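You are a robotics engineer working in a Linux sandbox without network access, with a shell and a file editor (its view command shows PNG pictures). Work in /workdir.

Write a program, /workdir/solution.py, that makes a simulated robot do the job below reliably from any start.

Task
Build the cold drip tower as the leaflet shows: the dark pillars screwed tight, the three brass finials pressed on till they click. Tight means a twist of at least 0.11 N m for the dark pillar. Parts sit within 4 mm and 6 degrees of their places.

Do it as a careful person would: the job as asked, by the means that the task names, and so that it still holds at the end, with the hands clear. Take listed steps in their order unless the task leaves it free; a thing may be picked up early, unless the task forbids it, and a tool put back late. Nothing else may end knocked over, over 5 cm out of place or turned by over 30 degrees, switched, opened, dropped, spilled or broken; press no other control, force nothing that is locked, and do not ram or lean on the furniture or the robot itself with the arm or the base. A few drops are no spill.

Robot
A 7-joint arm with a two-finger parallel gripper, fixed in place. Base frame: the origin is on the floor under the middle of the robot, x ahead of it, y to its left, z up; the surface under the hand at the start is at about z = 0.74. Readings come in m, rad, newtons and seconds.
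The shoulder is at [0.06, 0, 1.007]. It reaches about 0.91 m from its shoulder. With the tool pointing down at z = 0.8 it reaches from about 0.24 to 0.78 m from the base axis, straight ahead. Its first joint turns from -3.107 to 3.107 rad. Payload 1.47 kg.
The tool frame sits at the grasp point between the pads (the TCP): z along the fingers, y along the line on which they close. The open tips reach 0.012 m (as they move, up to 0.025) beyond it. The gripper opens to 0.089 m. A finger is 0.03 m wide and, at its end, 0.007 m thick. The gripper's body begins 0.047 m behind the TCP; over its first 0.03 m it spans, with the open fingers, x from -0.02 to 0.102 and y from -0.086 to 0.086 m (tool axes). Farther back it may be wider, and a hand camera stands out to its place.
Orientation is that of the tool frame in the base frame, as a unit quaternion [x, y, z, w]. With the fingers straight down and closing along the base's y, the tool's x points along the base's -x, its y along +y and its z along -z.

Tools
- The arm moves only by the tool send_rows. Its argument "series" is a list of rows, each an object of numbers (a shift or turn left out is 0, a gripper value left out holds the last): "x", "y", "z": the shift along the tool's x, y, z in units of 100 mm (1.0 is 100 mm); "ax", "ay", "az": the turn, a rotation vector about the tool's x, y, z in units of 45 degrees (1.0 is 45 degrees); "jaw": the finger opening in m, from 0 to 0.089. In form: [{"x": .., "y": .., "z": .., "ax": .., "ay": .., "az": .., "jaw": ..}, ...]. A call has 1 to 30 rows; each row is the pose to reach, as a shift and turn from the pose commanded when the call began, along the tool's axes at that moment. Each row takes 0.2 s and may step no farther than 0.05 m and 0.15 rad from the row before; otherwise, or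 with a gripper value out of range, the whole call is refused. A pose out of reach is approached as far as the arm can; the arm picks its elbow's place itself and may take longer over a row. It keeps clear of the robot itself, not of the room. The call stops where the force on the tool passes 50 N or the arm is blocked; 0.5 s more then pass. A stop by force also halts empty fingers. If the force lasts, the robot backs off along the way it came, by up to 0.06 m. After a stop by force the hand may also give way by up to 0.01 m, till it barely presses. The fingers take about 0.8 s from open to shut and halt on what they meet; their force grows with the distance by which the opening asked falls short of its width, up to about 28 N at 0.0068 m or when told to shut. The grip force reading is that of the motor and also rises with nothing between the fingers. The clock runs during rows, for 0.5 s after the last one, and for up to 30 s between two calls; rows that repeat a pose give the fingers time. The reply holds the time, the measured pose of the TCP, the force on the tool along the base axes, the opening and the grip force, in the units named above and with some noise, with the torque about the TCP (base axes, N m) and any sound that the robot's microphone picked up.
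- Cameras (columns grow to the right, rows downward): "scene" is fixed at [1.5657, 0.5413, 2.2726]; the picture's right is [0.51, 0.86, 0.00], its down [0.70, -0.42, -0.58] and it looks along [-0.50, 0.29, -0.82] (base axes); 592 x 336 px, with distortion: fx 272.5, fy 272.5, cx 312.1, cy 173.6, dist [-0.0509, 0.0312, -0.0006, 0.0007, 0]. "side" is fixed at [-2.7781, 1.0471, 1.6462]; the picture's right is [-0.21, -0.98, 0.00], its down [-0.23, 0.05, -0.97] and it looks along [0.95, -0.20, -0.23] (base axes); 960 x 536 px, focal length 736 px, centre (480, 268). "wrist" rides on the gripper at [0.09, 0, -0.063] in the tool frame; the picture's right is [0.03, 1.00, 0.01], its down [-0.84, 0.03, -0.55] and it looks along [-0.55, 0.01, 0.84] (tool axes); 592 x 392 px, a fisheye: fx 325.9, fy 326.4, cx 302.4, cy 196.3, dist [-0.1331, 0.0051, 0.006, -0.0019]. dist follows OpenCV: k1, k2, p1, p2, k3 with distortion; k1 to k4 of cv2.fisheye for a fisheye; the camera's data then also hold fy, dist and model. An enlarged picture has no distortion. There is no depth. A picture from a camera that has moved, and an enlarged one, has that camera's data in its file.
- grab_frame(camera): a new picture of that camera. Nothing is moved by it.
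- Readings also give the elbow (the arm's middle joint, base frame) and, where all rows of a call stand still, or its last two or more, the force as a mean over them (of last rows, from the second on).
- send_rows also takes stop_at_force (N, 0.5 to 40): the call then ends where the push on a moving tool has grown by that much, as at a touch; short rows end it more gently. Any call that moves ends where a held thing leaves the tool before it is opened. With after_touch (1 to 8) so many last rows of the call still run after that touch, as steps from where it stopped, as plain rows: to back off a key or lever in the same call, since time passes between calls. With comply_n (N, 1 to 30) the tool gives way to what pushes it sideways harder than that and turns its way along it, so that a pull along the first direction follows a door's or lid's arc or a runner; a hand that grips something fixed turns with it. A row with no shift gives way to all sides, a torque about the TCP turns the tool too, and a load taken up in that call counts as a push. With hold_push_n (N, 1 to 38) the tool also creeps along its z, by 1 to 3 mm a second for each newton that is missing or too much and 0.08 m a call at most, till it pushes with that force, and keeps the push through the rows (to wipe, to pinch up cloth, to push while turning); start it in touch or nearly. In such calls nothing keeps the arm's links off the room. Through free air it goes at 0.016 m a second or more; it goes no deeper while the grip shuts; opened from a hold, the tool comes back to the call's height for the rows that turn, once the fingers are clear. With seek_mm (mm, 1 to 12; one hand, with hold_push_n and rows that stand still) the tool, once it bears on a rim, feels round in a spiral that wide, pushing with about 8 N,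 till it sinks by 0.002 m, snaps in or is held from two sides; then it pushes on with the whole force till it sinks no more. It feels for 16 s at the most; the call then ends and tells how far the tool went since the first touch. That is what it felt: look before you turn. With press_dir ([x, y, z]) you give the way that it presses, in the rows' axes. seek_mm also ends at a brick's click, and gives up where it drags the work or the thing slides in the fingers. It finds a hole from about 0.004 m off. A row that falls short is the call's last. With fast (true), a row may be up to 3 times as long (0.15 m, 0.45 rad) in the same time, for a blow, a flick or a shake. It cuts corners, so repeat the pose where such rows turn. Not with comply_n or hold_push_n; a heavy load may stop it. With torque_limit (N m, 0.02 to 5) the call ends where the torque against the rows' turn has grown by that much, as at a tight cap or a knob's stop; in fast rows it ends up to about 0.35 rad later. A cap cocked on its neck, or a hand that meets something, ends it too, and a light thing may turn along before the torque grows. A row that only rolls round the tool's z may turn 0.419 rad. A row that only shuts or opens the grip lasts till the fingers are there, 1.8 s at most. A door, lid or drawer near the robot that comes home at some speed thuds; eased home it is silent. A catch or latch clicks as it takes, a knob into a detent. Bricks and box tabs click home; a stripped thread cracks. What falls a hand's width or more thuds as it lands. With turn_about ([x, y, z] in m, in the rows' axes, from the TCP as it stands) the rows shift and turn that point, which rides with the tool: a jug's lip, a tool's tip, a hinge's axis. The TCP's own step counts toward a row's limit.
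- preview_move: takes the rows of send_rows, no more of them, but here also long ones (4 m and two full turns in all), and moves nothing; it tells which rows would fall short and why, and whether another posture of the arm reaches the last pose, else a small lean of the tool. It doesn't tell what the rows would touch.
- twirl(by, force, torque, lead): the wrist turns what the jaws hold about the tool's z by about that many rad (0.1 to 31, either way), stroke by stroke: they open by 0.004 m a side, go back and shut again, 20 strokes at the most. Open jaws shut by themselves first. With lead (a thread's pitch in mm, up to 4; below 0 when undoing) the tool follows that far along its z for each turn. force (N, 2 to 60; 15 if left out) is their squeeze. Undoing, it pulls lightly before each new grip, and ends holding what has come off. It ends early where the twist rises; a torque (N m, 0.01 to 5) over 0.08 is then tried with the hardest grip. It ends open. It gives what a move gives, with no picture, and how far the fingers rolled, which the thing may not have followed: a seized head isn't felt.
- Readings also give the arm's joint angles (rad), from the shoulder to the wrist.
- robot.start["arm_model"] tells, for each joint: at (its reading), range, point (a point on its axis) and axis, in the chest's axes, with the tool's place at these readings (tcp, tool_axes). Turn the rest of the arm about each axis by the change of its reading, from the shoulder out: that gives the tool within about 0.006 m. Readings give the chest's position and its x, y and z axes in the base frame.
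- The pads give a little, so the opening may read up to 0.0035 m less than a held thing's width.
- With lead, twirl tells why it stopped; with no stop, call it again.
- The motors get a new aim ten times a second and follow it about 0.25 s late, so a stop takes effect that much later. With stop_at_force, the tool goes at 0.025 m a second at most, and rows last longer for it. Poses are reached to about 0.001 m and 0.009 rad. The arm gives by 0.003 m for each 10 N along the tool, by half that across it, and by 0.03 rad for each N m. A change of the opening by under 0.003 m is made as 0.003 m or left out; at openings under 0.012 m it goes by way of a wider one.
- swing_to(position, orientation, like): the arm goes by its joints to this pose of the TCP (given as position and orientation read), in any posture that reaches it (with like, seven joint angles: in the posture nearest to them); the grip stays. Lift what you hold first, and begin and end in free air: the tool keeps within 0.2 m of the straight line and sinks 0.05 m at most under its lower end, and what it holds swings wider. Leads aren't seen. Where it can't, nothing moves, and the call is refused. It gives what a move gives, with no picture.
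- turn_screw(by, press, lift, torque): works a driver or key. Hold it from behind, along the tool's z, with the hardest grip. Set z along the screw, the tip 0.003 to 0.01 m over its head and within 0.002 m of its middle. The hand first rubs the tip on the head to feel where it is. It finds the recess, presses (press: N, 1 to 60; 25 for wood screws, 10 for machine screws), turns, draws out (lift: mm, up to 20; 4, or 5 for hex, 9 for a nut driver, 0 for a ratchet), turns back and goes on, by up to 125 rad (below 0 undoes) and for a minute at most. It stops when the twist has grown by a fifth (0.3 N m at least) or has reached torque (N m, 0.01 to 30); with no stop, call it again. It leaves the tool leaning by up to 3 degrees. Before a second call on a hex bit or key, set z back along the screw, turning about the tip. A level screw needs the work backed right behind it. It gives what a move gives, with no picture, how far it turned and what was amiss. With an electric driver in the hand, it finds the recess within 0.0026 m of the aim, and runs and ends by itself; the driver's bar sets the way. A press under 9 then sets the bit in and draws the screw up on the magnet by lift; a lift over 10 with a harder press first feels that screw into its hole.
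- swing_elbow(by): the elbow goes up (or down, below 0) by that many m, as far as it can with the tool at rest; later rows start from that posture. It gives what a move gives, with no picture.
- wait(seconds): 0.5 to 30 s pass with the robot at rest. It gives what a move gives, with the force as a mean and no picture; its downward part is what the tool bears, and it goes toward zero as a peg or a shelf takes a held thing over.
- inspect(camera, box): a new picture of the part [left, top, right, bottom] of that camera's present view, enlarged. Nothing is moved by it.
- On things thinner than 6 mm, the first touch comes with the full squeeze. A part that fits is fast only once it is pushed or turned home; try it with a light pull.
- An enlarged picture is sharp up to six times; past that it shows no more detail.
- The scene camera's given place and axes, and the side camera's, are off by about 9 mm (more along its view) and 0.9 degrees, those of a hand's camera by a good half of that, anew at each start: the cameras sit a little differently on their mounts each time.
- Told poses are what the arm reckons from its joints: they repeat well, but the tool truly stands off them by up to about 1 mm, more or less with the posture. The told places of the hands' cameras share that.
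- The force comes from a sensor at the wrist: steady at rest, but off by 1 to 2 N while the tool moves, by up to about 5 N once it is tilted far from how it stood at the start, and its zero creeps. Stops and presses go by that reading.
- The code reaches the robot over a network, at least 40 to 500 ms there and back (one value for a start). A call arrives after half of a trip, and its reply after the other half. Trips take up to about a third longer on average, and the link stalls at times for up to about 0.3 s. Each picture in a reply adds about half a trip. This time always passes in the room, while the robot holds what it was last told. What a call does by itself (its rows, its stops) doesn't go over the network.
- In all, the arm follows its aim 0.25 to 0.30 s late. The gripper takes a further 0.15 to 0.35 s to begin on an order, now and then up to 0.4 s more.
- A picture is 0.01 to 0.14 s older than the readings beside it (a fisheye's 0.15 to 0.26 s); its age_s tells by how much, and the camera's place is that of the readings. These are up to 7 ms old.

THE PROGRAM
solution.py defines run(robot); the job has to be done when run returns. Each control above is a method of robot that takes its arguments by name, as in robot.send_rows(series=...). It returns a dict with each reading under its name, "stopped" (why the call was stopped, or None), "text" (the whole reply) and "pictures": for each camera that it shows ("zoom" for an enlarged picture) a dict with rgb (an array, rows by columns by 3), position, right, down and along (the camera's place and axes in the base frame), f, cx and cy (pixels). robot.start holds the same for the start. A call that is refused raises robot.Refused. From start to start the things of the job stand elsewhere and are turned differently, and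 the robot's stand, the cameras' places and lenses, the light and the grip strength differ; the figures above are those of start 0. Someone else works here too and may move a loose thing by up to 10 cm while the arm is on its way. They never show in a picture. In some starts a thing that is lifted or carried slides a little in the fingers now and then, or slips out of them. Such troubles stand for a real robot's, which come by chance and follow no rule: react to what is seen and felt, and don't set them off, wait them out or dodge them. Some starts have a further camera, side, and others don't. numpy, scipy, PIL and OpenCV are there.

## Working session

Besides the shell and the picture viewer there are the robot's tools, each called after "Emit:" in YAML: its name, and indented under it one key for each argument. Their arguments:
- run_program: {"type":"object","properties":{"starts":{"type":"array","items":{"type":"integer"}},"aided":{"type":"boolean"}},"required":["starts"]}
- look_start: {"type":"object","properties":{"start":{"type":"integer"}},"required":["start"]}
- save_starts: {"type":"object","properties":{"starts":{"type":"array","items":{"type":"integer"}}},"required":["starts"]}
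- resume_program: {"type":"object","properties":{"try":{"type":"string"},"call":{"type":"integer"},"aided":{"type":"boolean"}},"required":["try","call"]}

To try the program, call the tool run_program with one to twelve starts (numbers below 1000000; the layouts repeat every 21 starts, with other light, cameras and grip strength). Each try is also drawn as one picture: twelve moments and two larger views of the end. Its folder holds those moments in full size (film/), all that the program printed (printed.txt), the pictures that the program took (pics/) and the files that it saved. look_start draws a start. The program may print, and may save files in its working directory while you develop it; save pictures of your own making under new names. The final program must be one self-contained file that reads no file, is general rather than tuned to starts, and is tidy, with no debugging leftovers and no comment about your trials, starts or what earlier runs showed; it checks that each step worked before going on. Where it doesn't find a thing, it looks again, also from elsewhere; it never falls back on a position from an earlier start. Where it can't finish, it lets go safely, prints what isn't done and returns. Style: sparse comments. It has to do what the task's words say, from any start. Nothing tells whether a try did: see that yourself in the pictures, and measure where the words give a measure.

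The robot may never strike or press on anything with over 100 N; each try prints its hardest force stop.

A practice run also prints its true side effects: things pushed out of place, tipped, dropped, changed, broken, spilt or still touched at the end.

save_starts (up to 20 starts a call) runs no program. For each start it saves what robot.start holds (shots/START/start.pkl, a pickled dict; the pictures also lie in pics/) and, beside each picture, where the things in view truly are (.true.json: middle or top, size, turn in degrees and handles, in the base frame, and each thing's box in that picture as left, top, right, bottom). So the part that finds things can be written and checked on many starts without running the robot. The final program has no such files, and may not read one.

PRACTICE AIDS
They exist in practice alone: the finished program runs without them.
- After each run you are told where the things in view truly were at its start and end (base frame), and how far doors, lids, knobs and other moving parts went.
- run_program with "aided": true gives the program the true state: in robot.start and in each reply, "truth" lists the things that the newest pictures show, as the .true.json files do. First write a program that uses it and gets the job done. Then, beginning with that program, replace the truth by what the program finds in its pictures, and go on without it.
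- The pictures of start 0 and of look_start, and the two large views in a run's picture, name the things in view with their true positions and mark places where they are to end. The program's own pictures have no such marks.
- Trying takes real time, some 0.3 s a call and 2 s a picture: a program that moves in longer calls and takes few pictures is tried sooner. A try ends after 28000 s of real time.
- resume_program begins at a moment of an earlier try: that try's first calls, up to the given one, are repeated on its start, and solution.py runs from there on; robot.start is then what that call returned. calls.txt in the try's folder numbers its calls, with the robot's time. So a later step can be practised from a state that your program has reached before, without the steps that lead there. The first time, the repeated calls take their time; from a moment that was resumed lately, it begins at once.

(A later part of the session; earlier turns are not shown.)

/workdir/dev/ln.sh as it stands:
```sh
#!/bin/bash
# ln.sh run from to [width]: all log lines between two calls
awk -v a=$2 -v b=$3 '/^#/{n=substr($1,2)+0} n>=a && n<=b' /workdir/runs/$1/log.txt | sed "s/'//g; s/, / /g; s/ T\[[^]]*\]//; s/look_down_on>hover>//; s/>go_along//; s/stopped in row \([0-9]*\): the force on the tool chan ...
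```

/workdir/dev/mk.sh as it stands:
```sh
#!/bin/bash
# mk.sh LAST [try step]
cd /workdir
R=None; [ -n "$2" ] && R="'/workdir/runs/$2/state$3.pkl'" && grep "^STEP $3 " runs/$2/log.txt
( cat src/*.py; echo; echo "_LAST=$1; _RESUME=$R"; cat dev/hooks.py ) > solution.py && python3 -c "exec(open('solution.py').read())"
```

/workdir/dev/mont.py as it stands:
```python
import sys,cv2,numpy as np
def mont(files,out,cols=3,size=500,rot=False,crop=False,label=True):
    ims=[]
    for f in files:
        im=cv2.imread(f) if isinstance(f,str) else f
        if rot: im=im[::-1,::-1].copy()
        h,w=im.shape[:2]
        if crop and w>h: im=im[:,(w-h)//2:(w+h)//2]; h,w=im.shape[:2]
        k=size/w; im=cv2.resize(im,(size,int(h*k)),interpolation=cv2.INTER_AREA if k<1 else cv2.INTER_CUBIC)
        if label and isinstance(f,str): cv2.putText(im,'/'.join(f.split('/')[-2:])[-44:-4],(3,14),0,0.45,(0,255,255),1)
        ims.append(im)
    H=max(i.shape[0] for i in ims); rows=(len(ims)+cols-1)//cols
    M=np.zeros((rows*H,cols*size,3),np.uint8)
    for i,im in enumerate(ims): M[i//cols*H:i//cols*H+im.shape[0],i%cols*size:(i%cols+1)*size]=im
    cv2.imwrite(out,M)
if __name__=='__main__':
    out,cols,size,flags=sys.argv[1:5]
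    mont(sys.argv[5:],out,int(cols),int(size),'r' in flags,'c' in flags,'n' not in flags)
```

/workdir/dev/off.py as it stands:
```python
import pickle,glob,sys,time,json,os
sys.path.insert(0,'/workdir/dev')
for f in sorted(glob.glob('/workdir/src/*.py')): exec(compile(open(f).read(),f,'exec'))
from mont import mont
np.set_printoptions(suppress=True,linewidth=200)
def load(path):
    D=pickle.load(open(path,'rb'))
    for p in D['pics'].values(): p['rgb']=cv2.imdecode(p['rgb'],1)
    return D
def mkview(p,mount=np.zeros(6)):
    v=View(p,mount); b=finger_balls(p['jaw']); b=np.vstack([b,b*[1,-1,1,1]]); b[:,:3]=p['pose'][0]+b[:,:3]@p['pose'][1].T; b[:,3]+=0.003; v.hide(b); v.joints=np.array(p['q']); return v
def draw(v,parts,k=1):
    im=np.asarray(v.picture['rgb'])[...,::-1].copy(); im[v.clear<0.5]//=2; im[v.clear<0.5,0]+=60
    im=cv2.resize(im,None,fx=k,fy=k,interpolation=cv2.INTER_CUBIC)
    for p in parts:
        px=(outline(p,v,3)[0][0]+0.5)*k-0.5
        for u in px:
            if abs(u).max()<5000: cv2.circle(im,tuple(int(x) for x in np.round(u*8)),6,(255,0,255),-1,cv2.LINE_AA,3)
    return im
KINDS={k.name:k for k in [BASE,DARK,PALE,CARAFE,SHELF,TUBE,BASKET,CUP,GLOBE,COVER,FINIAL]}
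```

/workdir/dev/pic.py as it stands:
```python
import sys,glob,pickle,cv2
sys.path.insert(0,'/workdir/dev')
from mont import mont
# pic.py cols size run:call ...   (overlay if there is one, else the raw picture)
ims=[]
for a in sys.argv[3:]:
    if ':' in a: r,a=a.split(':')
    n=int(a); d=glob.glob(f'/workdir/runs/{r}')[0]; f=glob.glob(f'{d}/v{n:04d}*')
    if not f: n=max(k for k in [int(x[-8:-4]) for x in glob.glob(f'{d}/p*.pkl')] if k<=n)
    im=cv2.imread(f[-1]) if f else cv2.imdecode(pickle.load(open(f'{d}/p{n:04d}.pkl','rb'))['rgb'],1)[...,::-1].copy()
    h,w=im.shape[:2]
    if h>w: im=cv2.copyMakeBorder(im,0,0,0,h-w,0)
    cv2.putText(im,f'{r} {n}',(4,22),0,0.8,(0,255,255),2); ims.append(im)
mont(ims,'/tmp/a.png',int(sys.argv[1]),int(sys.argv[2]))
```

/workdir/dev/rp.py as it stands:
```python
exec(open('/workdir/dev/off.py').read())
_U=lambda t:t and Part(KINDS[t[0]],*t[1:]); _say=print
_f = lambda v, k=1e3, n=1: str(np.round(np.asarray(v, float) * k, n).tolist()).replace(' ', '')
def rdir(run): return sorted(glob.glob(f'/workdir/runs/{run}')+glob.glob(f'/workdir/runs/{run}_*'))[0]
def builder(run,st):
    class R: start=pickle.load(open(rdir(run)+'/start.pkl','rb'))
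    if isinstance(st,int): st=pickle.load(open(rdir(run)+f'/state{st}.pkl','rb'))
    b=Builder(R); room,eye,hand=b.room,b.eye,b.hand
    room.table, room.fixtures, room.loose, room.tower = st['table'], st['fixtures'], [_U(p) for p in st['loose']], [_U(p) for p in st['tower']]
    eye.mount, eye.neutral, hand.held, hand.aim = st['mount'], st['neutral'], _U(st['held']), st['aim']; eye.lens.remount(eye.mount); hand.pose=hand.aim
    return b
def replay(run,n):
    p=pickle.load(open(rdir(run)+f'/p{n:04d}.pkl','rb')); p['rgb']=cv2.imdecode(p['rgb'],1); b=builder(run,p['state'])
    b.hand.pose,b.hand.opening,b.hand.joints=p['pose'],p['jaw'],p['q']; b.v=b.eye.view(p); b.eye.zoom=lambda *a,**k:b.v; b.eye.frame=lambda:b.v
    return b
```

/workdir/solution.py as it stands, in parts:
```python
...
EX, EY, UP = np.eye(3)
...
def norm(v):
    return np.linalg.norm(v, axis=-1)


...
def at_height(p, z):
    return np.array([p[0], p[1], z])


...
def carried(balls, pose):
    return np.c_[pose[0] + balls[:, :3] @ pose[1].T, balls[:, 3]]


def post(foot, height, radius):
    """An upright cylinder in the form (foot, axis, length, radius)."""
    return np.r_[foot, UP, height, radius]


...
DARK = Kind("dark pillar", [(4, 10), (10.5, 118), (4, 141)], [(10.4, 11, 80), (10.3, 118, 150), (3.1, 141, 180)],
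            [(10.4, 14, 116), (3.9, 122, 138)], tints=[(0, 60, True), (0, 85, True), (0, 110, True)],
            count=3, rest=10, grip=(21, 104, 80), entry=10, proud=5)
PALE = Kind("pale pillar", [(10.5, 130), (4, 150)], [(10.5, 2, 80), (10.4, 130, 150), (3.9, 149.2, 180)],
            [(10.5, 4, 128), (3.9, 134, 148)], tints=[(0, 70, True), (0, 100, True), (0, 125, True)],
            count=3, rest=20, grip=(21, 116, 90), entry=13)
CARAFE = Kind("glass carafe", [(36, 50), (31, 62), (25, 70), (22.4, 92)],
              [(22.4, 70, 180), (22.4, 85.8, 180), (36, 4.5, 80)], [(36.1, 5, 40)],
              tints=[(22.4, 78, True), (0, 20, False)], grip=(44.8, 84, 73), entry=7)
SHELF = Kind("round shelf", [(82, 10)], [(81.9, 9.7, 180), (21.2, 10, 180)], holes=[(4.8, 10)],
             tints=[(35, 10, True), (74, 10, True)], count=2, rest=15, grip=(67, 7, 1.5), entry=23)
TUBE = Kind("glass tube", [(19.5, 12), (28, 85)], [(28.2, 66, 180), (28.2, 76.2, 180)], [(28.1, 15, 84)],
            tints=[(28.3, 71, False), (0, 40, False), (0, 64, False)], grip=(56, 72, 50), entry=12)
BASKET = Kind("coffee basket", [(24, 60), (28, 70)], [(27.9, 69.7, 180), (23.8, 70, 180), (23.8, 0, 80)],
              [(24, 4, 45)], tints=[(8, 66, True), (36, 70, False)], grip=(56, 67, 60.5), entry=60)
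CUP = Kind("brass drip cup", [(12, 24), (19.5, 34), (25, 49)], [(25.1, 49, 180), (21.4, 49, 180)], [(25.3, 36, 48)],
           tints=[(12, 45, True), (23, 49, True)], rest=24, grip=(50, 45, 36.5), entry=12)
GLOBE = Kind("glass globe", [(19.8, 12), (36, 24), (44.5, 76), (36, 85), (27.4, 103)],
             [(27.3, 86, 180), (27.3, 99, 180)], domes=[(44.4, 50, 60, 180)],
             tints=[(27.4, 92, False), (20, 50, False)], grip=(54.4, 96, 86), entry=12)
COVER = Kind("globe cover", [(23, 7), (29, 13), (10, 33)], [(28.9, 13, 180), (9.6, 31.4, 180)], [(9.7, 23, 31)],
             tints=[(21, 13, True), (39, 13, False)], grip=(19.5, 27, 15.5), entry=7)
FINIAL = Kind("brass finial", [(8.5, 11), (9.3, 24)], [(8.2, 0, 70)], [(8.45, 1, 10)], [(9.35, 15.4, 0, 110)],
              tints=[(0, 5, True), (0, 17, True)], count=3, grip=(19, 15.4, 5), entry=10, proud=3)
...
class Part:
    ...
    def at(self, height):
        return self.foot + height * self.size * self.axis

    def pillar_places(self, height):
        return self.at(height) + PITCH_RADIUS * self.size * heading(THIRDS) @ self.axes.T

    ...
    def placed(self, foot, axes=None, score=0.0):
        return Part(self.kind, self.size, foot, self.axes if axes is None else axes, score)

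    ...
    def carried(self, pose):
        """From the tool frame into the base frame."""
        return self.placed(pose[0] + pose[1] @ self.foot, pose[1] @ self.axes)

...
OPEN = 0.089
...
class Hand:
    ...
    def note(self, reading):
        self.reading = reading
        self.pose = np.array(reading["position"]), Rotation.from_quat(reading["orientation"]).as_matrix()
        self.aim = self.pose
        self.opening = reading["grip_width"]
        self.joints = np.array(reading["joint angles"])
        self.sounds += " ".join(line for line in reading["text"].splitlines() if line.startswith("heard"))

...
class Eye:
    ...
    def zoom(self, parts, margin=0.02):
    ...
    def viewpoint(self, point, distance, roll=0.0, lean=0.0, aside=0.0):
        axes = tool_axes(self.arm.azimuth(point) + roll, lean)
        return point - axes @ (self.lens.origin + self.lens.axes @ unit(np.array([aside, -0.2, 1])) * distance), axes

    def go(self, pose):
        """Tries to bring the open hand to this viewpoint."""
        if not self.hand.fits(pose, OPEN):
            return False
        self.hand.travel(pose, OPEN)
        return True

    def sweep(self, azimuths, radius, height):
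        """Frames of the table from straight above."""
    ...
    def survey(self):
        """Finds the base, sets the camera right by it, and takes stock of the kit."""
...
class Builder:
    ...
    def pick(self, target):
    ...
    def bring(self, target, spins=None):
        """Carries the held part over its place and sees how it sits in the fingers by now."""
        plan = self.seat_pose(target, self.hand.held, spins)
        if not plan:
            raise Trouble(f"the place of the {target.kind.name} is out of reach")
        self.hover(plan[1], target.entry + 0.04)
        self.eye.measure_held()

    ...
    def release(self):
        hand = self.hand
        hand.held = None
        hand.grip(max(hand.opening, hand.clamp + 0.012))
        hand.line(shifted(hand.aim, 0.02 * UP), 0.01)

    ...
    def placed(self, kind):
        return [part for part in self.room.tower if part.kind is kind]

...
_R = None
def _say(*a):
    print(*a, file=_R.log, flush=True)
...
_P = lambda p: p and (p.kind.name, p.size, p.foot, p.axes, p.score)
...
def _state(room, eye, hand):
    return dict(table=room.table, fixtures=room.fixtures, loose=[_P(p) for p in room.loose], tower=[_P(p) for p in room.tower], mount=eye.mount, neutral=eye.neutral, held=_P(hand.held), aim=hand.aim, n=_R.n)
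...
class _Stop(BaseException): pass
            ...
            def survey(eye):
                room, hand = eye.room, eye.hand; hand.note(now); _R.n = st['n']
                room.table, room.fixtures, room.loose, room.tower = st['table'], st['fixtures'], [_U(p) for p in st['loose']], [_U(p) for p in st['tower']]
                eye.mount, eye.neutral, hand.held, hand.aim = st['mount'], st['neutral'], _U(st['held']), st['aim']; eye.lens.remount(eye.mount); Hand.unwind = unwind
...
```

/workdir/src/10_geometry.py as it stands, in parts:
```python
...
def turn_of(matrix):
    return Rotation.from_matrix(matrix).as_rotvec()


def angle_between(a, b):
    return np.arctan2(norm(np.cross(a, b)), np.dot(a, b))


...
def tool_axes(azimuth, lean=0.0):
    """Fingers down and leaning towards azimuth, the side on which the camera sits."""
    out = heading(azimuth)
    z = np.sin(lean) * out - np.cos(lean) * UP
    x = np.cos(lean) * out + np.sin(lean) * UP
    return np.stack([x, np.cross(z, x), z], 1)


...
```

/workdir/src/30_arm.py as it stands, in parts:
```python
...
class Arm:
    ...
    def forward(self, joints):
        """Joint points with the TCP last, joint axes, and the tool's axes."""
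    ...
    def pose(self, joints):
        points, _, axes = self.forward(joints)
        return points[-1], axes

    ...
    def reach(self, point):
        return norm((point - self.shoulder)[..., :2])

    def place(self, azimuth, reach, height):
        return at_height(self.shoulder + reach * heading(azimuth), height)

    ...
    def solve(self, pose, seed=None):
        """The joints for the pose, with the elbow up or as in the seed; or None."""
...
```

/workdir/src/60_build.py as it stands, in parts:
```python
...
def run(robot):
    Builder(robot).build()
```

```bash
cd /workdir && cat > /tmp/t.py <<'E'
exec(open('/workdir/dev/rp.py').read())
for f in sorted(glob.glob('runs/021_start15/p*.pkl'))[::25]:
    b=replay('021_start15',int(f[-8:-4]))
    p=b.hand.arm.pose(b.hand.joints); print(_f(p[0]-b.hand.pose[0]), _f(turn_of(p[1].T@b.hand.pose[1])))
st=pickle.load(open('runs/021_start15/start.pkl','rb')); print(st.keys()); T=st['truth']; print(type(T)); print(json.dumps(T)[:1500])
d=json.load(open(glob.glob('shots/19/**/*scene.true.json',recursive=True)[0])); print([t for t in d['things'] if 'finial' in t['name'] or 'shelf' in t['name']][:3]); print([t['name'] for t in d['things']], {k:v for k,v in d.items() if k!='things'})
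E
python3 /tmp/t.py
```

```text
[-0.6,-0.3,-0.5] [0.0,1.5,-1.3]
[-0.2,0.2,-0.1] [-1.2,0.3,0.4]
[-0.2,-0.3,0.7] [0.1,-1.4,-1.0]
[-1.2,-1.2,0.1] [-0.2,0.2,-2.9]
[0.4,-0.9,0.2] [1.9,0.1,-0.9]
[-0.5,-0.4,-0.6] [0.7,0.9,0.7]
[-0.5,0.2,-0.2] [-1.8,0.3,0.8]
dict_keys(['stopped', 'text', 'time_s', 'position', 'orientation', 'force', 'torque', 'grip_width', 'grip_force', 'joint angles', 'elbow', 'chest position', 'chest axes', 'truth', 'pictures', 'arm_model'])
<class 'list'>
[{"name": "tower base", "centre": [0.423, 0.02, 0.763], "size": [0.194, 0.194, 0.038], "yaw": -89.0, "tilt": 0, "foot_top_z": [0.744, 0.782]}, {"name": "glass carafe", "centre": [0.265, -0.04, 0.794], "size": [0.077, 0.077, 0.099], "yaw": -40.0, "tilt": 0, "foot_top_z": [0.744, 0.843]}, {"name": "round shelf", "centre": [0.328, 0.217, 0.763], "size": [0.176, 0.176, 0.011], "yaw": -61.0, "tilt": 0, "foot_top_z": [0.757, 0.768]}, {"name": "round shelf", "centre": [0.512, 0.272, 0.763], "size": [0.176, 0.176, 0.011], "yaw": -38.0, "tilt": 0, "foot_top_z": [0.757, 0.768]}, {"name": "glass tube", "centre": [0.339, -0.233, 0.79], "size": [0.06, 0.06, 0.091], "yaw": 39.0, "tilt": 0, "foot_top_z": [0.744, 0.836]}, {"name": "coffee basket", "centre": [0.356, -0.33, 0.782], "size": [0.06, 0.06, 0.075], "yaw": -150.0, "tilt": 0, "foot_top_z": [0.744, 0.819]}, {"name": "pale pillar", "centre": [0.666, -0.128, 0.847], "size": [0.023, 0.023, 0.162], "yaw": 100.0, "tilt": 0, "foot_top_z": [0.766, 0.928]}, {"name": "pale pillar", "centre": [0.654, -0.194, 0.847], "size": [0.023, 0.023, 0.162], "yaw": -168.0, "tilt": 0, "foot_top_z": [0.766, 0.928]}, {"name": "pale pillar", "centre": [0.641, -0.247, 0.847], "size": [0.023, 0.023, 0.162], "yaw": -137.0, "tilt": 0, "foot_top_z": [0.766, 0.928]}, {"name": "brass drip cup", "centre":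 [0.58, -0.341, 0.797], "size": [0.054, 0.054, 0.054], "yaw": -106.0, "tilt": 0, "foot_top_z": [0.77, 0.824]}, {"name": "glass globe", "centre": [0.268, 0.398, 0.799]
[{'name': 'round shelf', 'centre': [0.344, 0.192, 0.758], 'size': [0.172, 0.172, 0.01], 'yaw': 63.0, 'tilt': 0, 'foot_top_z': [0.752, 0.763], 'box': [410, 210, 455, 245]}, {'name': 'round shelf', 'centre': [0.514, 0.235, 0.758], 'size': [0.172, 0.172, 0.01], 'yaw': -32.0, 'tilt': 0, 'foot_top_z': [0.752, 0.763], 'box': [369, 196, 412, 227]}, {'name': 'brass finial', 'centre': [0.468, 0.393, 0.748], 'size': [0.02, 0.02, 0.025], 'yaw': 143.0, 'tilt': 86, 'foot_top_z': [0.737, 0.758], 'box': [373, 237, 379, 244]}]
['tower base', 'glass carafe', 'round shelf', 'round shelf', 'glass tube', 'coffee basket', 'pale pillar', 'pale pillar', 'pale pillar', 'brass drip cup', 'glass globe', 'globe cover', 'dark pillar', 'dark pillar', 'dark pillar', 'brass finial'] {'time_s': 0.0}
```

```bash
cd /workdir && cat > dev/drops.py <<'E'

# ======== practice: let go of each part somewhere on its way and look at where it lands
def _build(s):
    rng = np.random.default_rng(int(abs(s.hand.pose[0][1]) * 1e6)); hand, eye, room = s.hand, s.eye, s.room
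    eye.survey(); base = room.tower[0]; cases = []
    pickle.dump(_state(room, eye, hand), open('state1.pkl', 'wb'))
    plan = [(CARAFE, 28), (TUBE, 134), (BASKET, 159), (GLOBE, 299), (COVER, 395), (CUP, 262), (FINIAL, 286), (FINIAL, 286), (DARK, 18), (SHELF, 136), (FINIAL, 286), (PALE, 146), (DARK, 18), (SHELF, 276), (PALE, 146), (DARK, 18)]
    for kind, h in plan:
        _say(f'STEP {len(cases)} {kind.name} after call {_R.n} cpu {time.process_time():.0f}')
        try:
            target = Part(kind, base.size, base.pillar_places(h)[0] if kind in (DARK, PALE, FINIAL) else base.at(h))
            if not any(p.kind is kind for p in room.loose): continue
            s.pick(target)
            follow = hand.follow
            def dropping(poses, **k):
                n = int(rng.integers(1, max(2, len(poses) - 3))); first = max(0, n - 24)
                if first: follow(poses[:first])
                rows = hand.rows(poses[first:n + 3]); rows[n - first - 1]['jaw'] = min(OPEN, hand.opening + 0.012)
                s.missing = hand.held.carried(poses[n]); hand.held = None
                hand.note(_R.send_rows(series=rows)); raise _Stop
            hand.follow = dropping
            try: s.bring(target)
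            except _Stop: pass
            finally: del hand.follow
            part = s.missing; first = _R.n
            azimuth, radius = eye.arm.azimuth(part.middle), eye.arm.reach(part.middle); T = []
            for a in azimuth + np.linspace(-0.2, 0.2, 5) / radius:
                if eye.sweep([a], np.clip(radius, 0.42, 0.66), 0.42): T += [t for t in _R.truth if t['name'] == kind.name]
            known = [p.middle for p in room.loose if p.kind is kind] + [np.array(c['truth']['centre']) for c in cases if c['kind'] == kind.name]
            T = [t for t in T if all(norm(np.array(t['centre']) - m) > 0.012 for m in known)]
            if not T:
                eye.go(eye.viewpoint(at_height(part.middle, room.table), 0.36)); eye.zoom([part.placed(at_height(part.middle, room.table))], 0.15)
                T = [t for t in _R.truth if t['name'] == kind.name and all(norm(np.array(t['centre']) - m) > 0.012 for m in known)]
            if not T: _say('DROP', kind.name, _f(part.foot - room.table * UP, 1e3, 0), 'GONE'); continue
            t = T[0]; c = np.array(t['centre']); mid = _R.n
            _say('DROP', kind.name, _f(part.foot - room.table * UP, 1e3, 0), '->', _f(c - room.table * UP, 1e3, 0), 'went', _f(norm((c - part.foot)[:2]), 1e3, 0), 'tilt', t['tilt'])
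            if c[2] < room.table: continue
            for roll in (-1.7, 0, 1.7):
                if any(eye.go(eye.viewpoint(c, d, roll, lean)) for d in (0.27, 0.33) for lean in (0, 0.3)):
                    eye.zoom([Part(FINIAL, base.size, c - 0.012 * UP)], 0.03 if kind is FINIAL else 0.09)
            cases.append(dict(kind=kind.name, truth=t, lost=_P(part), wide=(first, mid), close=(mid, _R.n), all=_R.truth)); pickle.dump(cases, open('cases.pkl', 'wb'))
            room.fixtures.append(post(at_height(c, room.table), t['foot_top_z'][1] - room.table, kind.radius * base.size))
        except (Trouble, _R.Refused) as e:
            _say('  skipped', e); s.release()
Builder.build = _build
E
dev/mk.sh 20 && cat dev/drops.py >> solution.py && python3 -c "exec(open('solution.py').read())"
```

```text
(no output)
```

Emit:
run_program:
  starts: [15]
  aided: true

```text
start 15: the program ran to its end; ended at 105 s after 55 calls; force stops 0; side effects: none; picture: runs/022_start15/film.png
truly, at the start (base frame, m): tower base middle [0.423, 0.02, 0.763], turned -89.0 degrees; glass carafe middle [0.265, -0.04, 0.794], turned -40.0 degrees; round shelf middle [0.328, 0.217, 0.763], turned -61.0 degrees; round shelf middle [0.512, 0.272, 0.763], turned -38.0 degrees; glass tube middle [0.339, -0.233, 0.79], turned 39.0 degrees; coffee basket middle [0.356, -0.33, 0.782], turned -150.0 degrees; pale pillar middle [0.666, -0.128, 0.847], turned 100.0 degrees; pale pillar middle [0.654, -0.194, 0.847], turned -168.0 degrees; pale pillar middle [0.641, -0.247, 0.847], turned -137.0 degrees; brass drip cup middle [0.58, -0.341, 0.797], turned -106.0 degrees; glass globe middle [0.268, 0.398, 0.799], turned -79.0 degrees; globe cover middle [0.41,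 0.431, 0.762], turned 151.0 degrees; dark pillar middle [0.611, -0.126, 0.831], turned -110.0 degrees; dark pillar middle [0.592, -0.188, 0.831], turned -36.0 degrees; dark pillar middle [0.574, -0.25, 0.831], turned -58.0 degrees; brass finial middle [0.566, 0.491, 0.754], turned -43.0 degrees
truly, at the end (base frame, m): tower base middle [0.423, 0.02, 0.763], turned -89.0 degrees; glass carafe middle [0.265, -0.04, 0.794], turned -40.0 degrees; round shelf middle [0.328, 0.217, 0.763], turned -61.0 degrees; round shelf middle [0.512, 0.272, 0.763], turned -38.0 degrees; glass tube middle [0.339, -0.233, 0.79], turned 39.0 degrees; coffee basket middle [0.356, -0.33, 0.782], turned -150.0 degrees; pale pillar middle [0.666, -0.128, 0.847], turned 100.0 degrees; pale pillar middle [0.654, -0.194, 0.847], turned -168.0 degrees; pale pillar middle [0.641, -0.247, 0.847], turned -137.0 degrees; brass drip cup middle [0.58, -0.341, 0.797], turned -106.0 degrees; glass globe middle [0.268, 0.398, 0.799], turned -79.0 degrees; globe cover middle [0.41, 0.431, 0.762], turned 151.0 degrees; dark pillar middle [0.611, -0.126, 0.831], turned -110.0 degrees; dark pillar middle [0.592, -0.188, 0.831], turned -36.0 degrees; dark pillar middle [0.574, -0.25, 0.831], turned -58.0 degrees; brass finial middle [0.566, 0.491, 0.754], turned -43.0 degrees
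AttributeError: 'Hand' object has no attribute 'exits'. Did you mean: 'fits'?
```

```bash
cd /workdir; grep -v '^#\|confirm\|STEP' runs/022*/log.txt | cut -c1-200; tail -3 runs/022*/log.txt | cut -c1-200; grep STEP runs/022*/log.txt | tail -1
```

```text
  cal 6 [4.9,7.5,5.3,-3.0,-5.0,-1.3] base [422.7,19.2,744.2] 1.0751
  stock [('shelf', 0.8, '[512.0,273.0]'), ('shelf', 0.79, '[328.0,217.0]'), ('basket', 0.74, '[357.0,-332.0]'), ('cover', 0.76, '[410.0,432.0]'), ('globe', 0.66, '[268.0,398.0]'), ('carafe', 0.78, '[2
  cal 11 [3.9,7.7,5.1,-2.4,-2.6,-1.7] base [423.1,19.7,744.4] 1.076
Traceback (most recent call last):
  File "solution.py", line 1582, in run
    _run(_R); _say('END', _R.n)
    ~~~~^^^^
  File "solution.py", line 1478, in run
    Builder(robot).build()
    ~~~~~~~~~~~~~~~~~~~~^^
  File "solution.py", line 1597, in _build
    s.pick(target)
    ~~~~~~^^^^^^^^
  File "solution.py", line 1270, in pick
    self.locate(part, target)
    ~~~~~~~~~~~^^^^^^^^^^^^^^
  File "solution.py", line 1241, in locate
    pose = self.plan_grip(part, target) or self.plan_grip(part)
           ~~~~~~~~~~~~~~^^^^^^^^^^^^^^
  File "solution.py", line 1222, in plan_grip
    taking = cost < best[0] and self.best_pose(part, held, spins, part.width + 0.016, 0.05)
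                                ~~~~~~~~~~~~~~^^^^^^^^^^^^^^^^^^^^^^^^^^^^^^^^^^^^^^^^^^^^^
  File "solution.py", line 1208, in best_pose
    if next(hand.exits(pose, np.vstack([balls, held.balls()]), others, rise), None):
            ^^^^^^^^^^
AttributeError: 'Hand' object has no attribute 'exits'. Did you mean: 'fits'?

            ^^^^^^^^^^
AttributeError: 'Hand' object has no attribute 'exits'. Did you mean: 'fits'?

STEP 0 glass carafe after call 55 cpu 51
```

```bash
cd /workdir && sed -i 's/if next(hand.exits(pose, np.vstack(\[balls, held.balls()\]), others, rise), None):/if next(hand.approaches(pose, np.vstack([balls, held.balls()]), others, rise), None) is not None:/' src/60_build.py && grep -n "exits\|to_polar\|from_polar\|Lost" src/*.py; dev/mk.sh 20 && cat dev/drops.py >> solution.py && python3 -m pyflakes solution.py 2>&1 | head; dev/ln.sh 022_start15 1 55 130 | grep '^#' | sed -n '1,6p;20,40p'
```

```text
python3.13: No module named pyflakes
#1 4s survey>sweep>go>travel>swing swing_to  p[228.3,-448.3,1118.0] F[0.1,0.2,0.2] w88.7 q[-1.2,-0.4,-0.0,2.3,-0.0,0.7,0.0] 
#3 5s survey>sweep>go>travel>swing swing_to  p[372.3,-362.1,1118.4] F[0.3,0.4,0.0] w88.7 q[-0.8,-0.4,-0.0,2.3,-0.0,0.7,0.0] 
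#5 7s survey>sweep>go>travel>swing swing_to  p[476.6,-234.6,1118.4] F[0.0,0.1,0.1] w88.7 q[-0.5,-0.4,-0.0,2.3,-0.0,0.7,0.0] 
#7 8s survey>sweep>go>travel>swing swing_to  p[532.6,-77.0,1118.2] F[0.4,1.6,0.2] w88.7 q[-0.2,-0.4,0.0,2.3,-0.0,0.7,0.0] 
#9 10s survey>sweep>go>travel>swing swing_to  p[530.3,88.2,1118.2] F[0.1,0.6,-0.2] w88.7 q[0.2,-0.4,0.0,2.3,-0.0,0.7,0.0] 
#11 12s survey>sweep>go>travel>swing swing_to  p[471.7,243.1,1118.2] F[-0.1,0.7,0.1] w88.7 q[0.5,-0.4,0.0,2.3,-0.0,0.7,0.0] 
#38 54s survey>sweep>go>travel>swing swing_to  p[573.1,238.8,1098.3] F[-0.1,0.7,-0.5] w88.7 q[0.4,-0.1,0.0,2.0,-0.0,0.6,0.0] 
#40 56s survey>sweep>go>travel>swing swing_to  p[625.2,31.3,1098.0] F[-0.2,0.6,0.1] w88.7 q[0.1,-0.1,-0.0,2.0,-0.0,0.6,0.0] 
#42 58s survey>sweep>go>travel>swing swing_to  p[595.0,-183.9,1098.3] F[0.0,0.5,0.0] w88.7 q[-0.3,-0.1,-0.0,2.0,-0.0,0.6,0.0] 
#44 60s survey>sweep>go>travel>swing swing_to  p[488.7,-370.6,1097.9] F[0.0,0.5,0.5] w88.7 q[-0.7,-0.1,-0.0,2.0,-0.0,0.6,0.0] 
#46 94s survey>sight_inserts>go>travel>swing swing_to  p[434.2,13.0,946.5] F[-0.3,0.1,-0.1] w88.7 q[0.0,-0.3,0.0,2.4,0.0,1.0,2.1] 
#48 97s survey>sight_inserts>go>travel>swing swing_to  p[412.1,55.0,923.5] F[-0.2,0.0,0.2] w88.7 q[0.2,-0.4,0.0,2.6,-0.2,0.9,1.3] 
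#50 100s survey>sight_inserts>go>travel>swing swing_to  p[412.4,30.7,918.4] F[-0.3,0.2,-0.1] w88.7 q[0.1,-0.3,-0.0,2.5,-0.0,1.0,0.
#52 103s survey>sight_inserts>go>travel>swing swing_to  p[394.7,-5.6,923.8] F[-0.2,0.3,-0.2] w88.7 q[-0.1,-0.5,-0.0,2.6,0.2,0.9,-1
#54 105s survey>sight_inserts>go>travel>swing swing_to  p[412.1,12.5,946.7] F[-0.1,0.3,0.3] w88.7 q[0.1,-0.4,-0.0,2.5,-0.0,1.0,-2.
```

Emit:
run_program:
  starts: [15]
  aided: true

```text
start 15: the program ran to its end; ended at 638 s after 406 calls; force stops 0; side effects: drip globe broken; drip short was dropped, not set down; drip short was dropped, not set down; drip short was dropped, not set down; drip tube was dropped, not set down; drip long was dropped, not set down; picture: runs/023_start15/film.png
truly, at the start (base frame, m): tower base middle [0.423, 0.02, 0.763], turned -89.0 degrees; glass carafe middle [0.265, -0.04, 0.794], turned -40.0 degrees; round shelf middle [0.328, 0.217, 0.763], turned -61.0 degrees; round shelf middle [0.512, 0.272, 0.763], turned -38.0 degrees; glass tube middle [0.339, -0.233, 0.79], turned 39.0 degrees; coffee basket middle [0.356, -0.33, 0.782], turned -150.0 degrees; pale pillar middle [0.666, -0.128, 0.847], turned 100.0 degrees; pale pillar middle [0.654, -0.194, 0.847], turned -168.0 degrees; pale pillar middle [0.641, -0.247, 0.847], turned -137.0 degrees; brass drip cup middle [0.58, -0.341, 0.797], turned -106.0 degrees; glass globe middle [0.268, 0.398, 0.799], turned -79.0 degrees; globe cover middle [0.41, 0.431, 0.762], turned 151.0 degrees; dark pillar middle [0.611, -0.126, 0.831], turned -110.0 degrees; dark pillar middle [0.592, -0.188, 0.831], turned -36.0 degrees; dark pillar middle [0.574, -0.25, 0.831], turned -58.0 degrees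; brass finial middle [0.566, 0.491, 0.754], turned -43.0 degrees
truly, at the end (base frame, m): tower base middle [0.423, 0.02, 0.763], turned -89.0 degrees; glass carafe middle [0.327, -0.08, 0.781], turned 85.0 degrees; round shelf middle [0.373, 0.153, 0.786], turned -64.0 degrees; round shelf middle [0.514, 0.196, 0.773], turned -52.0 degrees; glass tube middle [0.493, -0.262, 0.774], turned 179.0 degrees; coffee basket middle [0.356, -0.355, 0.782], turned -176.0 degrees; pale pillar middle [0.666, -0.128, 0.847], turned 100.0 degrees; pale pillar middle [0.643, -0.099, 0.776], turned -179.0 degrees; pale pillar middle [0.639, -0.246, 0.847], turned -149.0 degrees; brass drip cup middle [0.581, -0.341, 0.797], turned -110.0 degrees; glass globe middle [8.352, 2.018, -59.941], turned -141.0 degrees; globe cover middle [0.516, -0.106, 0.762], turned 34.0 degrees; dark pillar middle [0.494, 0.021, 0.843], turned -127.0 degrees; dark pillar middle [0.533, 0.011, 0.755], turned 166.0 degrees; dark pillar middle [0.595, -0.05, 0.767], turned -153.0 degrees; brass finial middle [0.572, 0.586, 0.754], turned -16.0 degrees
```

```bash
cd /workdir; grep -v '^#\|confirm\|STEP\|cal \|stock' runs/023*/log.txt | cut -c1-160; grep STEP runs/023*/log.txt | tail -1; python3 - <<'E'
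import pickle,subprocess
C=pickle.load(open('/workdir/runs/023_start15/cases.pkl','rb'))
subprocess.run(['python3','dev/pic.py','5','330']+[f'023_start15:{c["close"][1]}' for c in C])
E
```

```text
  skipped it found no way there; nothing moved
  skipped it found no way there; nothing moved
  TROUBLE 83 no coffee basket can be taken where one seemed to be
  skipped no coffee basket can be taken where one seemed to be
  send_rows 99  [-0.3,0.0,0.3] heard: crash
  skipped it found no way there; nothing moved
  send_rows 114  [-0.2,0.2,0.0] heard: thud
DROP globe cover [498.0,186.0,353.0] -> [516.0,-106.0,20.0] went 292.0 tilt 0
DROP brass drip cup [581.0,-341.0,123.0] -> [581.0,-341.0,55.0] went 1.0 tilt 0
  send_rows 171  [0.1,1.0,0.1] heard: thud
DROP brass finial [622.0,290.0,319.0] GONE
  TROUBLE 188 no brass finial can be taken where one seemed to be
  skipped no brass finial can be taken where one seemed to be
  send_rows 202  [0.1,-0.1,0.3] heard: thud
DROP dark pillar [494.0,21.0,110.0] -> [494.0,21.0,101.0] went 0.0 tilt 0
DROP round shelf [509.0,206.0,162.0] -> [492.0,201.0,35.0] went 17.0 tilt 18
  send_rows 259  [-0.3,0.4,0.1] heard: thud
DROP brass finial [391.0,444.0,201.0] -> [572.0,586.0,12.0] went 231.0 tilt 88
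  send_rows 283  [-0.6,-0.2,-0.3] heard: thud
DROP pale pillar [639.0,-224.0,182.0] -> [639.0,-246.0,105.0] went 22.0 tilt 0
DROP dark pillar [494.0,21.0,200.0] -> [576.0,-60.0,28.0] went 115.0 tilt 77
DROP round shelf [389.0,159.0,239.0] -> [373.0,153.0,44.0] went 17.0 tilt 25
DROP pale pillar [655.0,-193.0,97.0] -> [643.0,-99.0,34.0] went 95.0 tilt 90
  send_rows 389  [-0.4,0.2,-0.2] heard: thud
DROP dark pillar [552.0,-63.0,176.0] -> [533.0,11.0,13.0] went 77.0 tilt 90
END 406
STEP 9 dark pillar after call 380 cpu 65
```

View /tmp/a.png

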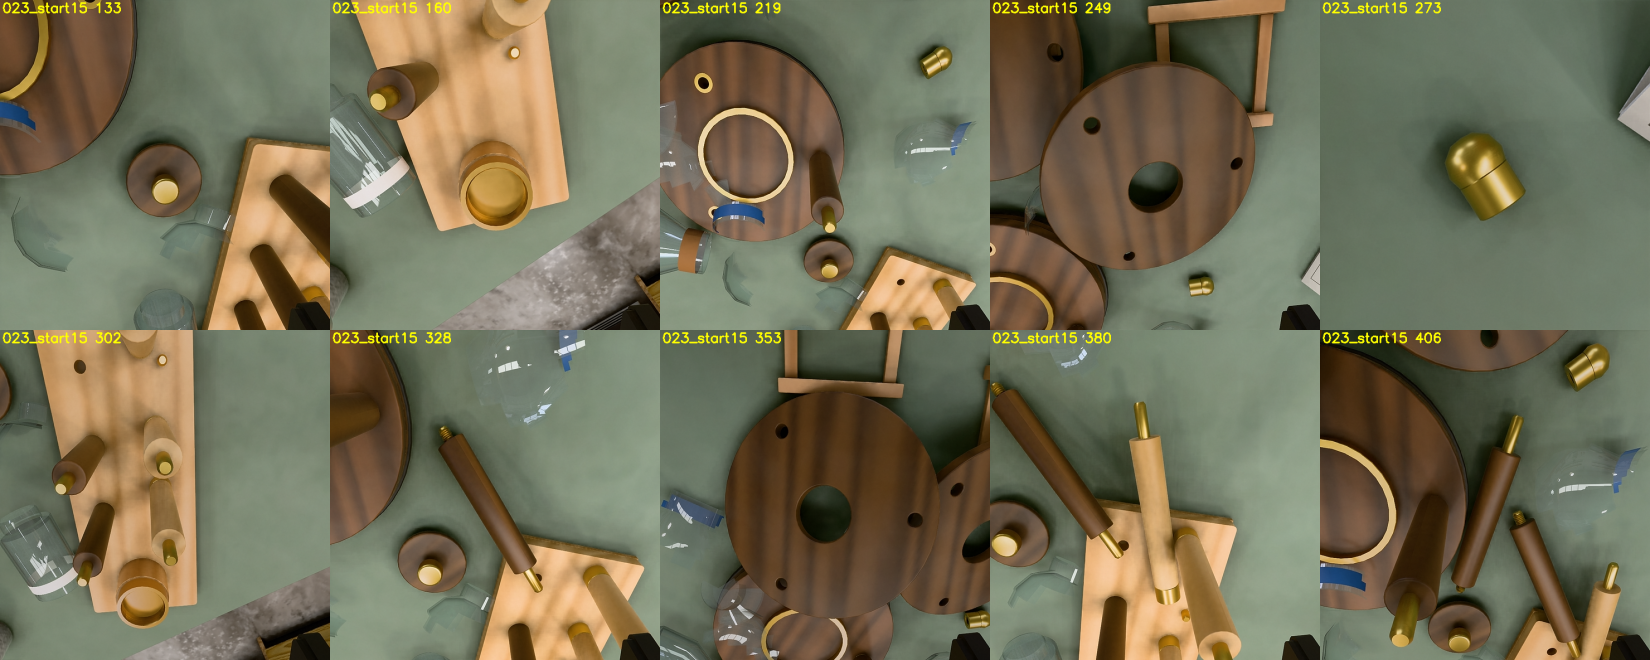

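```bash
cd /workdir && dev/ln.sh 023_start15 63 103 150 | grep -B2 "skipped it"; grep -n "swing_to" runs/023_start15/calls.txt | sed -n '28,34p' | cut -c1-300; grep -o 'q\[[^]]*\]' runs/023_start15/log.txt runs/021*/log.txt | tr -d 'q[]' | awk -F'[:,]' '{print $3,$5,$7,$8}' | sort -n | uniq | head -12
```

```text
#64 122s bring>hover>travel 4  p[267.2,-40.3,972.4] F[0.0,0.0,0.1] w58.9 q[-0.2,-0.8,-0.0,2.7,-0.0,1.4,-0.0] 
#65 124s sweep>go>travel>grip 2  p[267.1,-40.3,972.1] F[-0.2,0.0,0.3] w88.7 q[-0.2,-0.8,-0.0,2.7,-0.0,1.4,-0.0] 
  skipped it found no way there; nothing moved
--
#77 144s bring>hover>travel 10  p[389.6,-157.3,992.7] F[-0.1,0.1,0.1] w71.6 q[-0.5,-0.4,0.1,2.3,0.0,1.2,-0.0] 
#78 145s sweep>go>travel>grip 2  p[389.5,-157.4,992.7] F[-0.2,0.1,0.3] w88.4 q[-0.5,-0.4,0.1,2.3,0.0,1.2,-0.0] 
  skipped it found no way there; nothing moved
--
#100 181s sweep>go>travel>grip 2  p[422.5,19.4,1231.6] F[-0.2,-0.0,0.2] w88.7 q[0.3,-0.2,-0.2,1.5,-0.1,1.9,0.1] 
#101 182s sweep>go>travel>swing swing_to  p[444.2,-79.5,1152.8] F[0.1,0.4,0.1] w88.7 q[-0.1,-0.5,-0.1,2.1,-0.0,1.3,0.1] 
  skipped it found no way there; nothing moved
54:54 104.2 s swing_to
56:56 108.2 s swing_to
59:59 111.3 s swing_to
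68:68 128.3 s swing_to
71:71 131.0 s swing_to
80:80 149.2 s swing_to
84:84 154.3 s swing_to
-1.1 3.0 1.0 1.9
-1.1 3.0 1.0 2.0
-1.1 3.0 1.0 2.1
-1.0 1.4 1.2 -0.2
-1.0 2.5 1.2 -0.0
-1.0 2.5 1.2 0.1
-0.9 1.4 1.3 -0.2
-0.9 2.4 1.2 0.0
-0.9 2.8 1.2 1.9
-0.9 2.9 1.2 2.0
-0.9 2.9 1.2 2.1
-0.8 1.6 1.1 -0.1
```

```bash
cd /workdir && cat > /tmp/t.py <<'E'
exec(open('/workdir/dev/rp.py').read())
b=builder('023_start15',1); e=b.eye; a=e.arm
pitch = angle_between(e.lens.axes[:, 2], UP) + 0.05
for r,h in ((.42,.42),(.46,.42),(.5,.42),(.52,.48),(.42,.58)):
    axes=tool_axes(0,pitch); q=a.solve((a.place(0,r,b.room.table+h)-axes@e.lens.origin,axes)); print(r,h,q.round(2),_f(a.forward(q)[0][:,[0,2]],1e3,0))
E
python3 /tmp/t.py
```

```text
0.42 0.42 [ 0.03 -0.77  0.    2.64 -0.02  0.67  0.04] [[60.0,1007.0],[60.0,1007.0],[-144.0,1217.0],[-107.0,1254.0],[243.0,1227.0],[243.0,1227.0],[361.0,1190.0],[445.0,1066.0]]
0.46 0.42 [ 0.02 -0.61  0.    2.55 -0.02  0.6   0.04] [[60.0,1007.0],[60.0,1007.0],[-107.0,1248.0],[-64.0,1278.0],[283.0,1227.0],[283.0,1227.0],[401.0,1190.0],[485.0,1066.0]]
0.5 0.42 [ 0.02 -0.46  0.    2.44 -0.02  0.56  0.03] [[60.0,1007.0],[60.0,1007.0],[-69.0,1270.0],[-22.0,1293.0],[323.0,1227.0],[323.0,1227.0],[440.0,1190.0],[525.0,1066.0]]
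0.52 0.48 [ 0.02 -0.41  0.    2.23 -0.02  0.72  0.03] [[60.0,1007.0],[60.0,1007.0],[-56.0,1276.0],[-8.0,1297.0],[343.0,1287.0],[343.0,1287.0],[461.0,1250.0],[545.0,1126.0]]
0.42 0.58 [ 0.03 -0.69  0.    2.13 -0.02  1.1   0.03] [[60.0,1007.0],[60.0,1007.0],[-127.0,1233.0],[-86.0,1266.0],[243.0,1387.0],[243.0,1387.0],[361.0,1350.0],[445.0,1226.0]]
```

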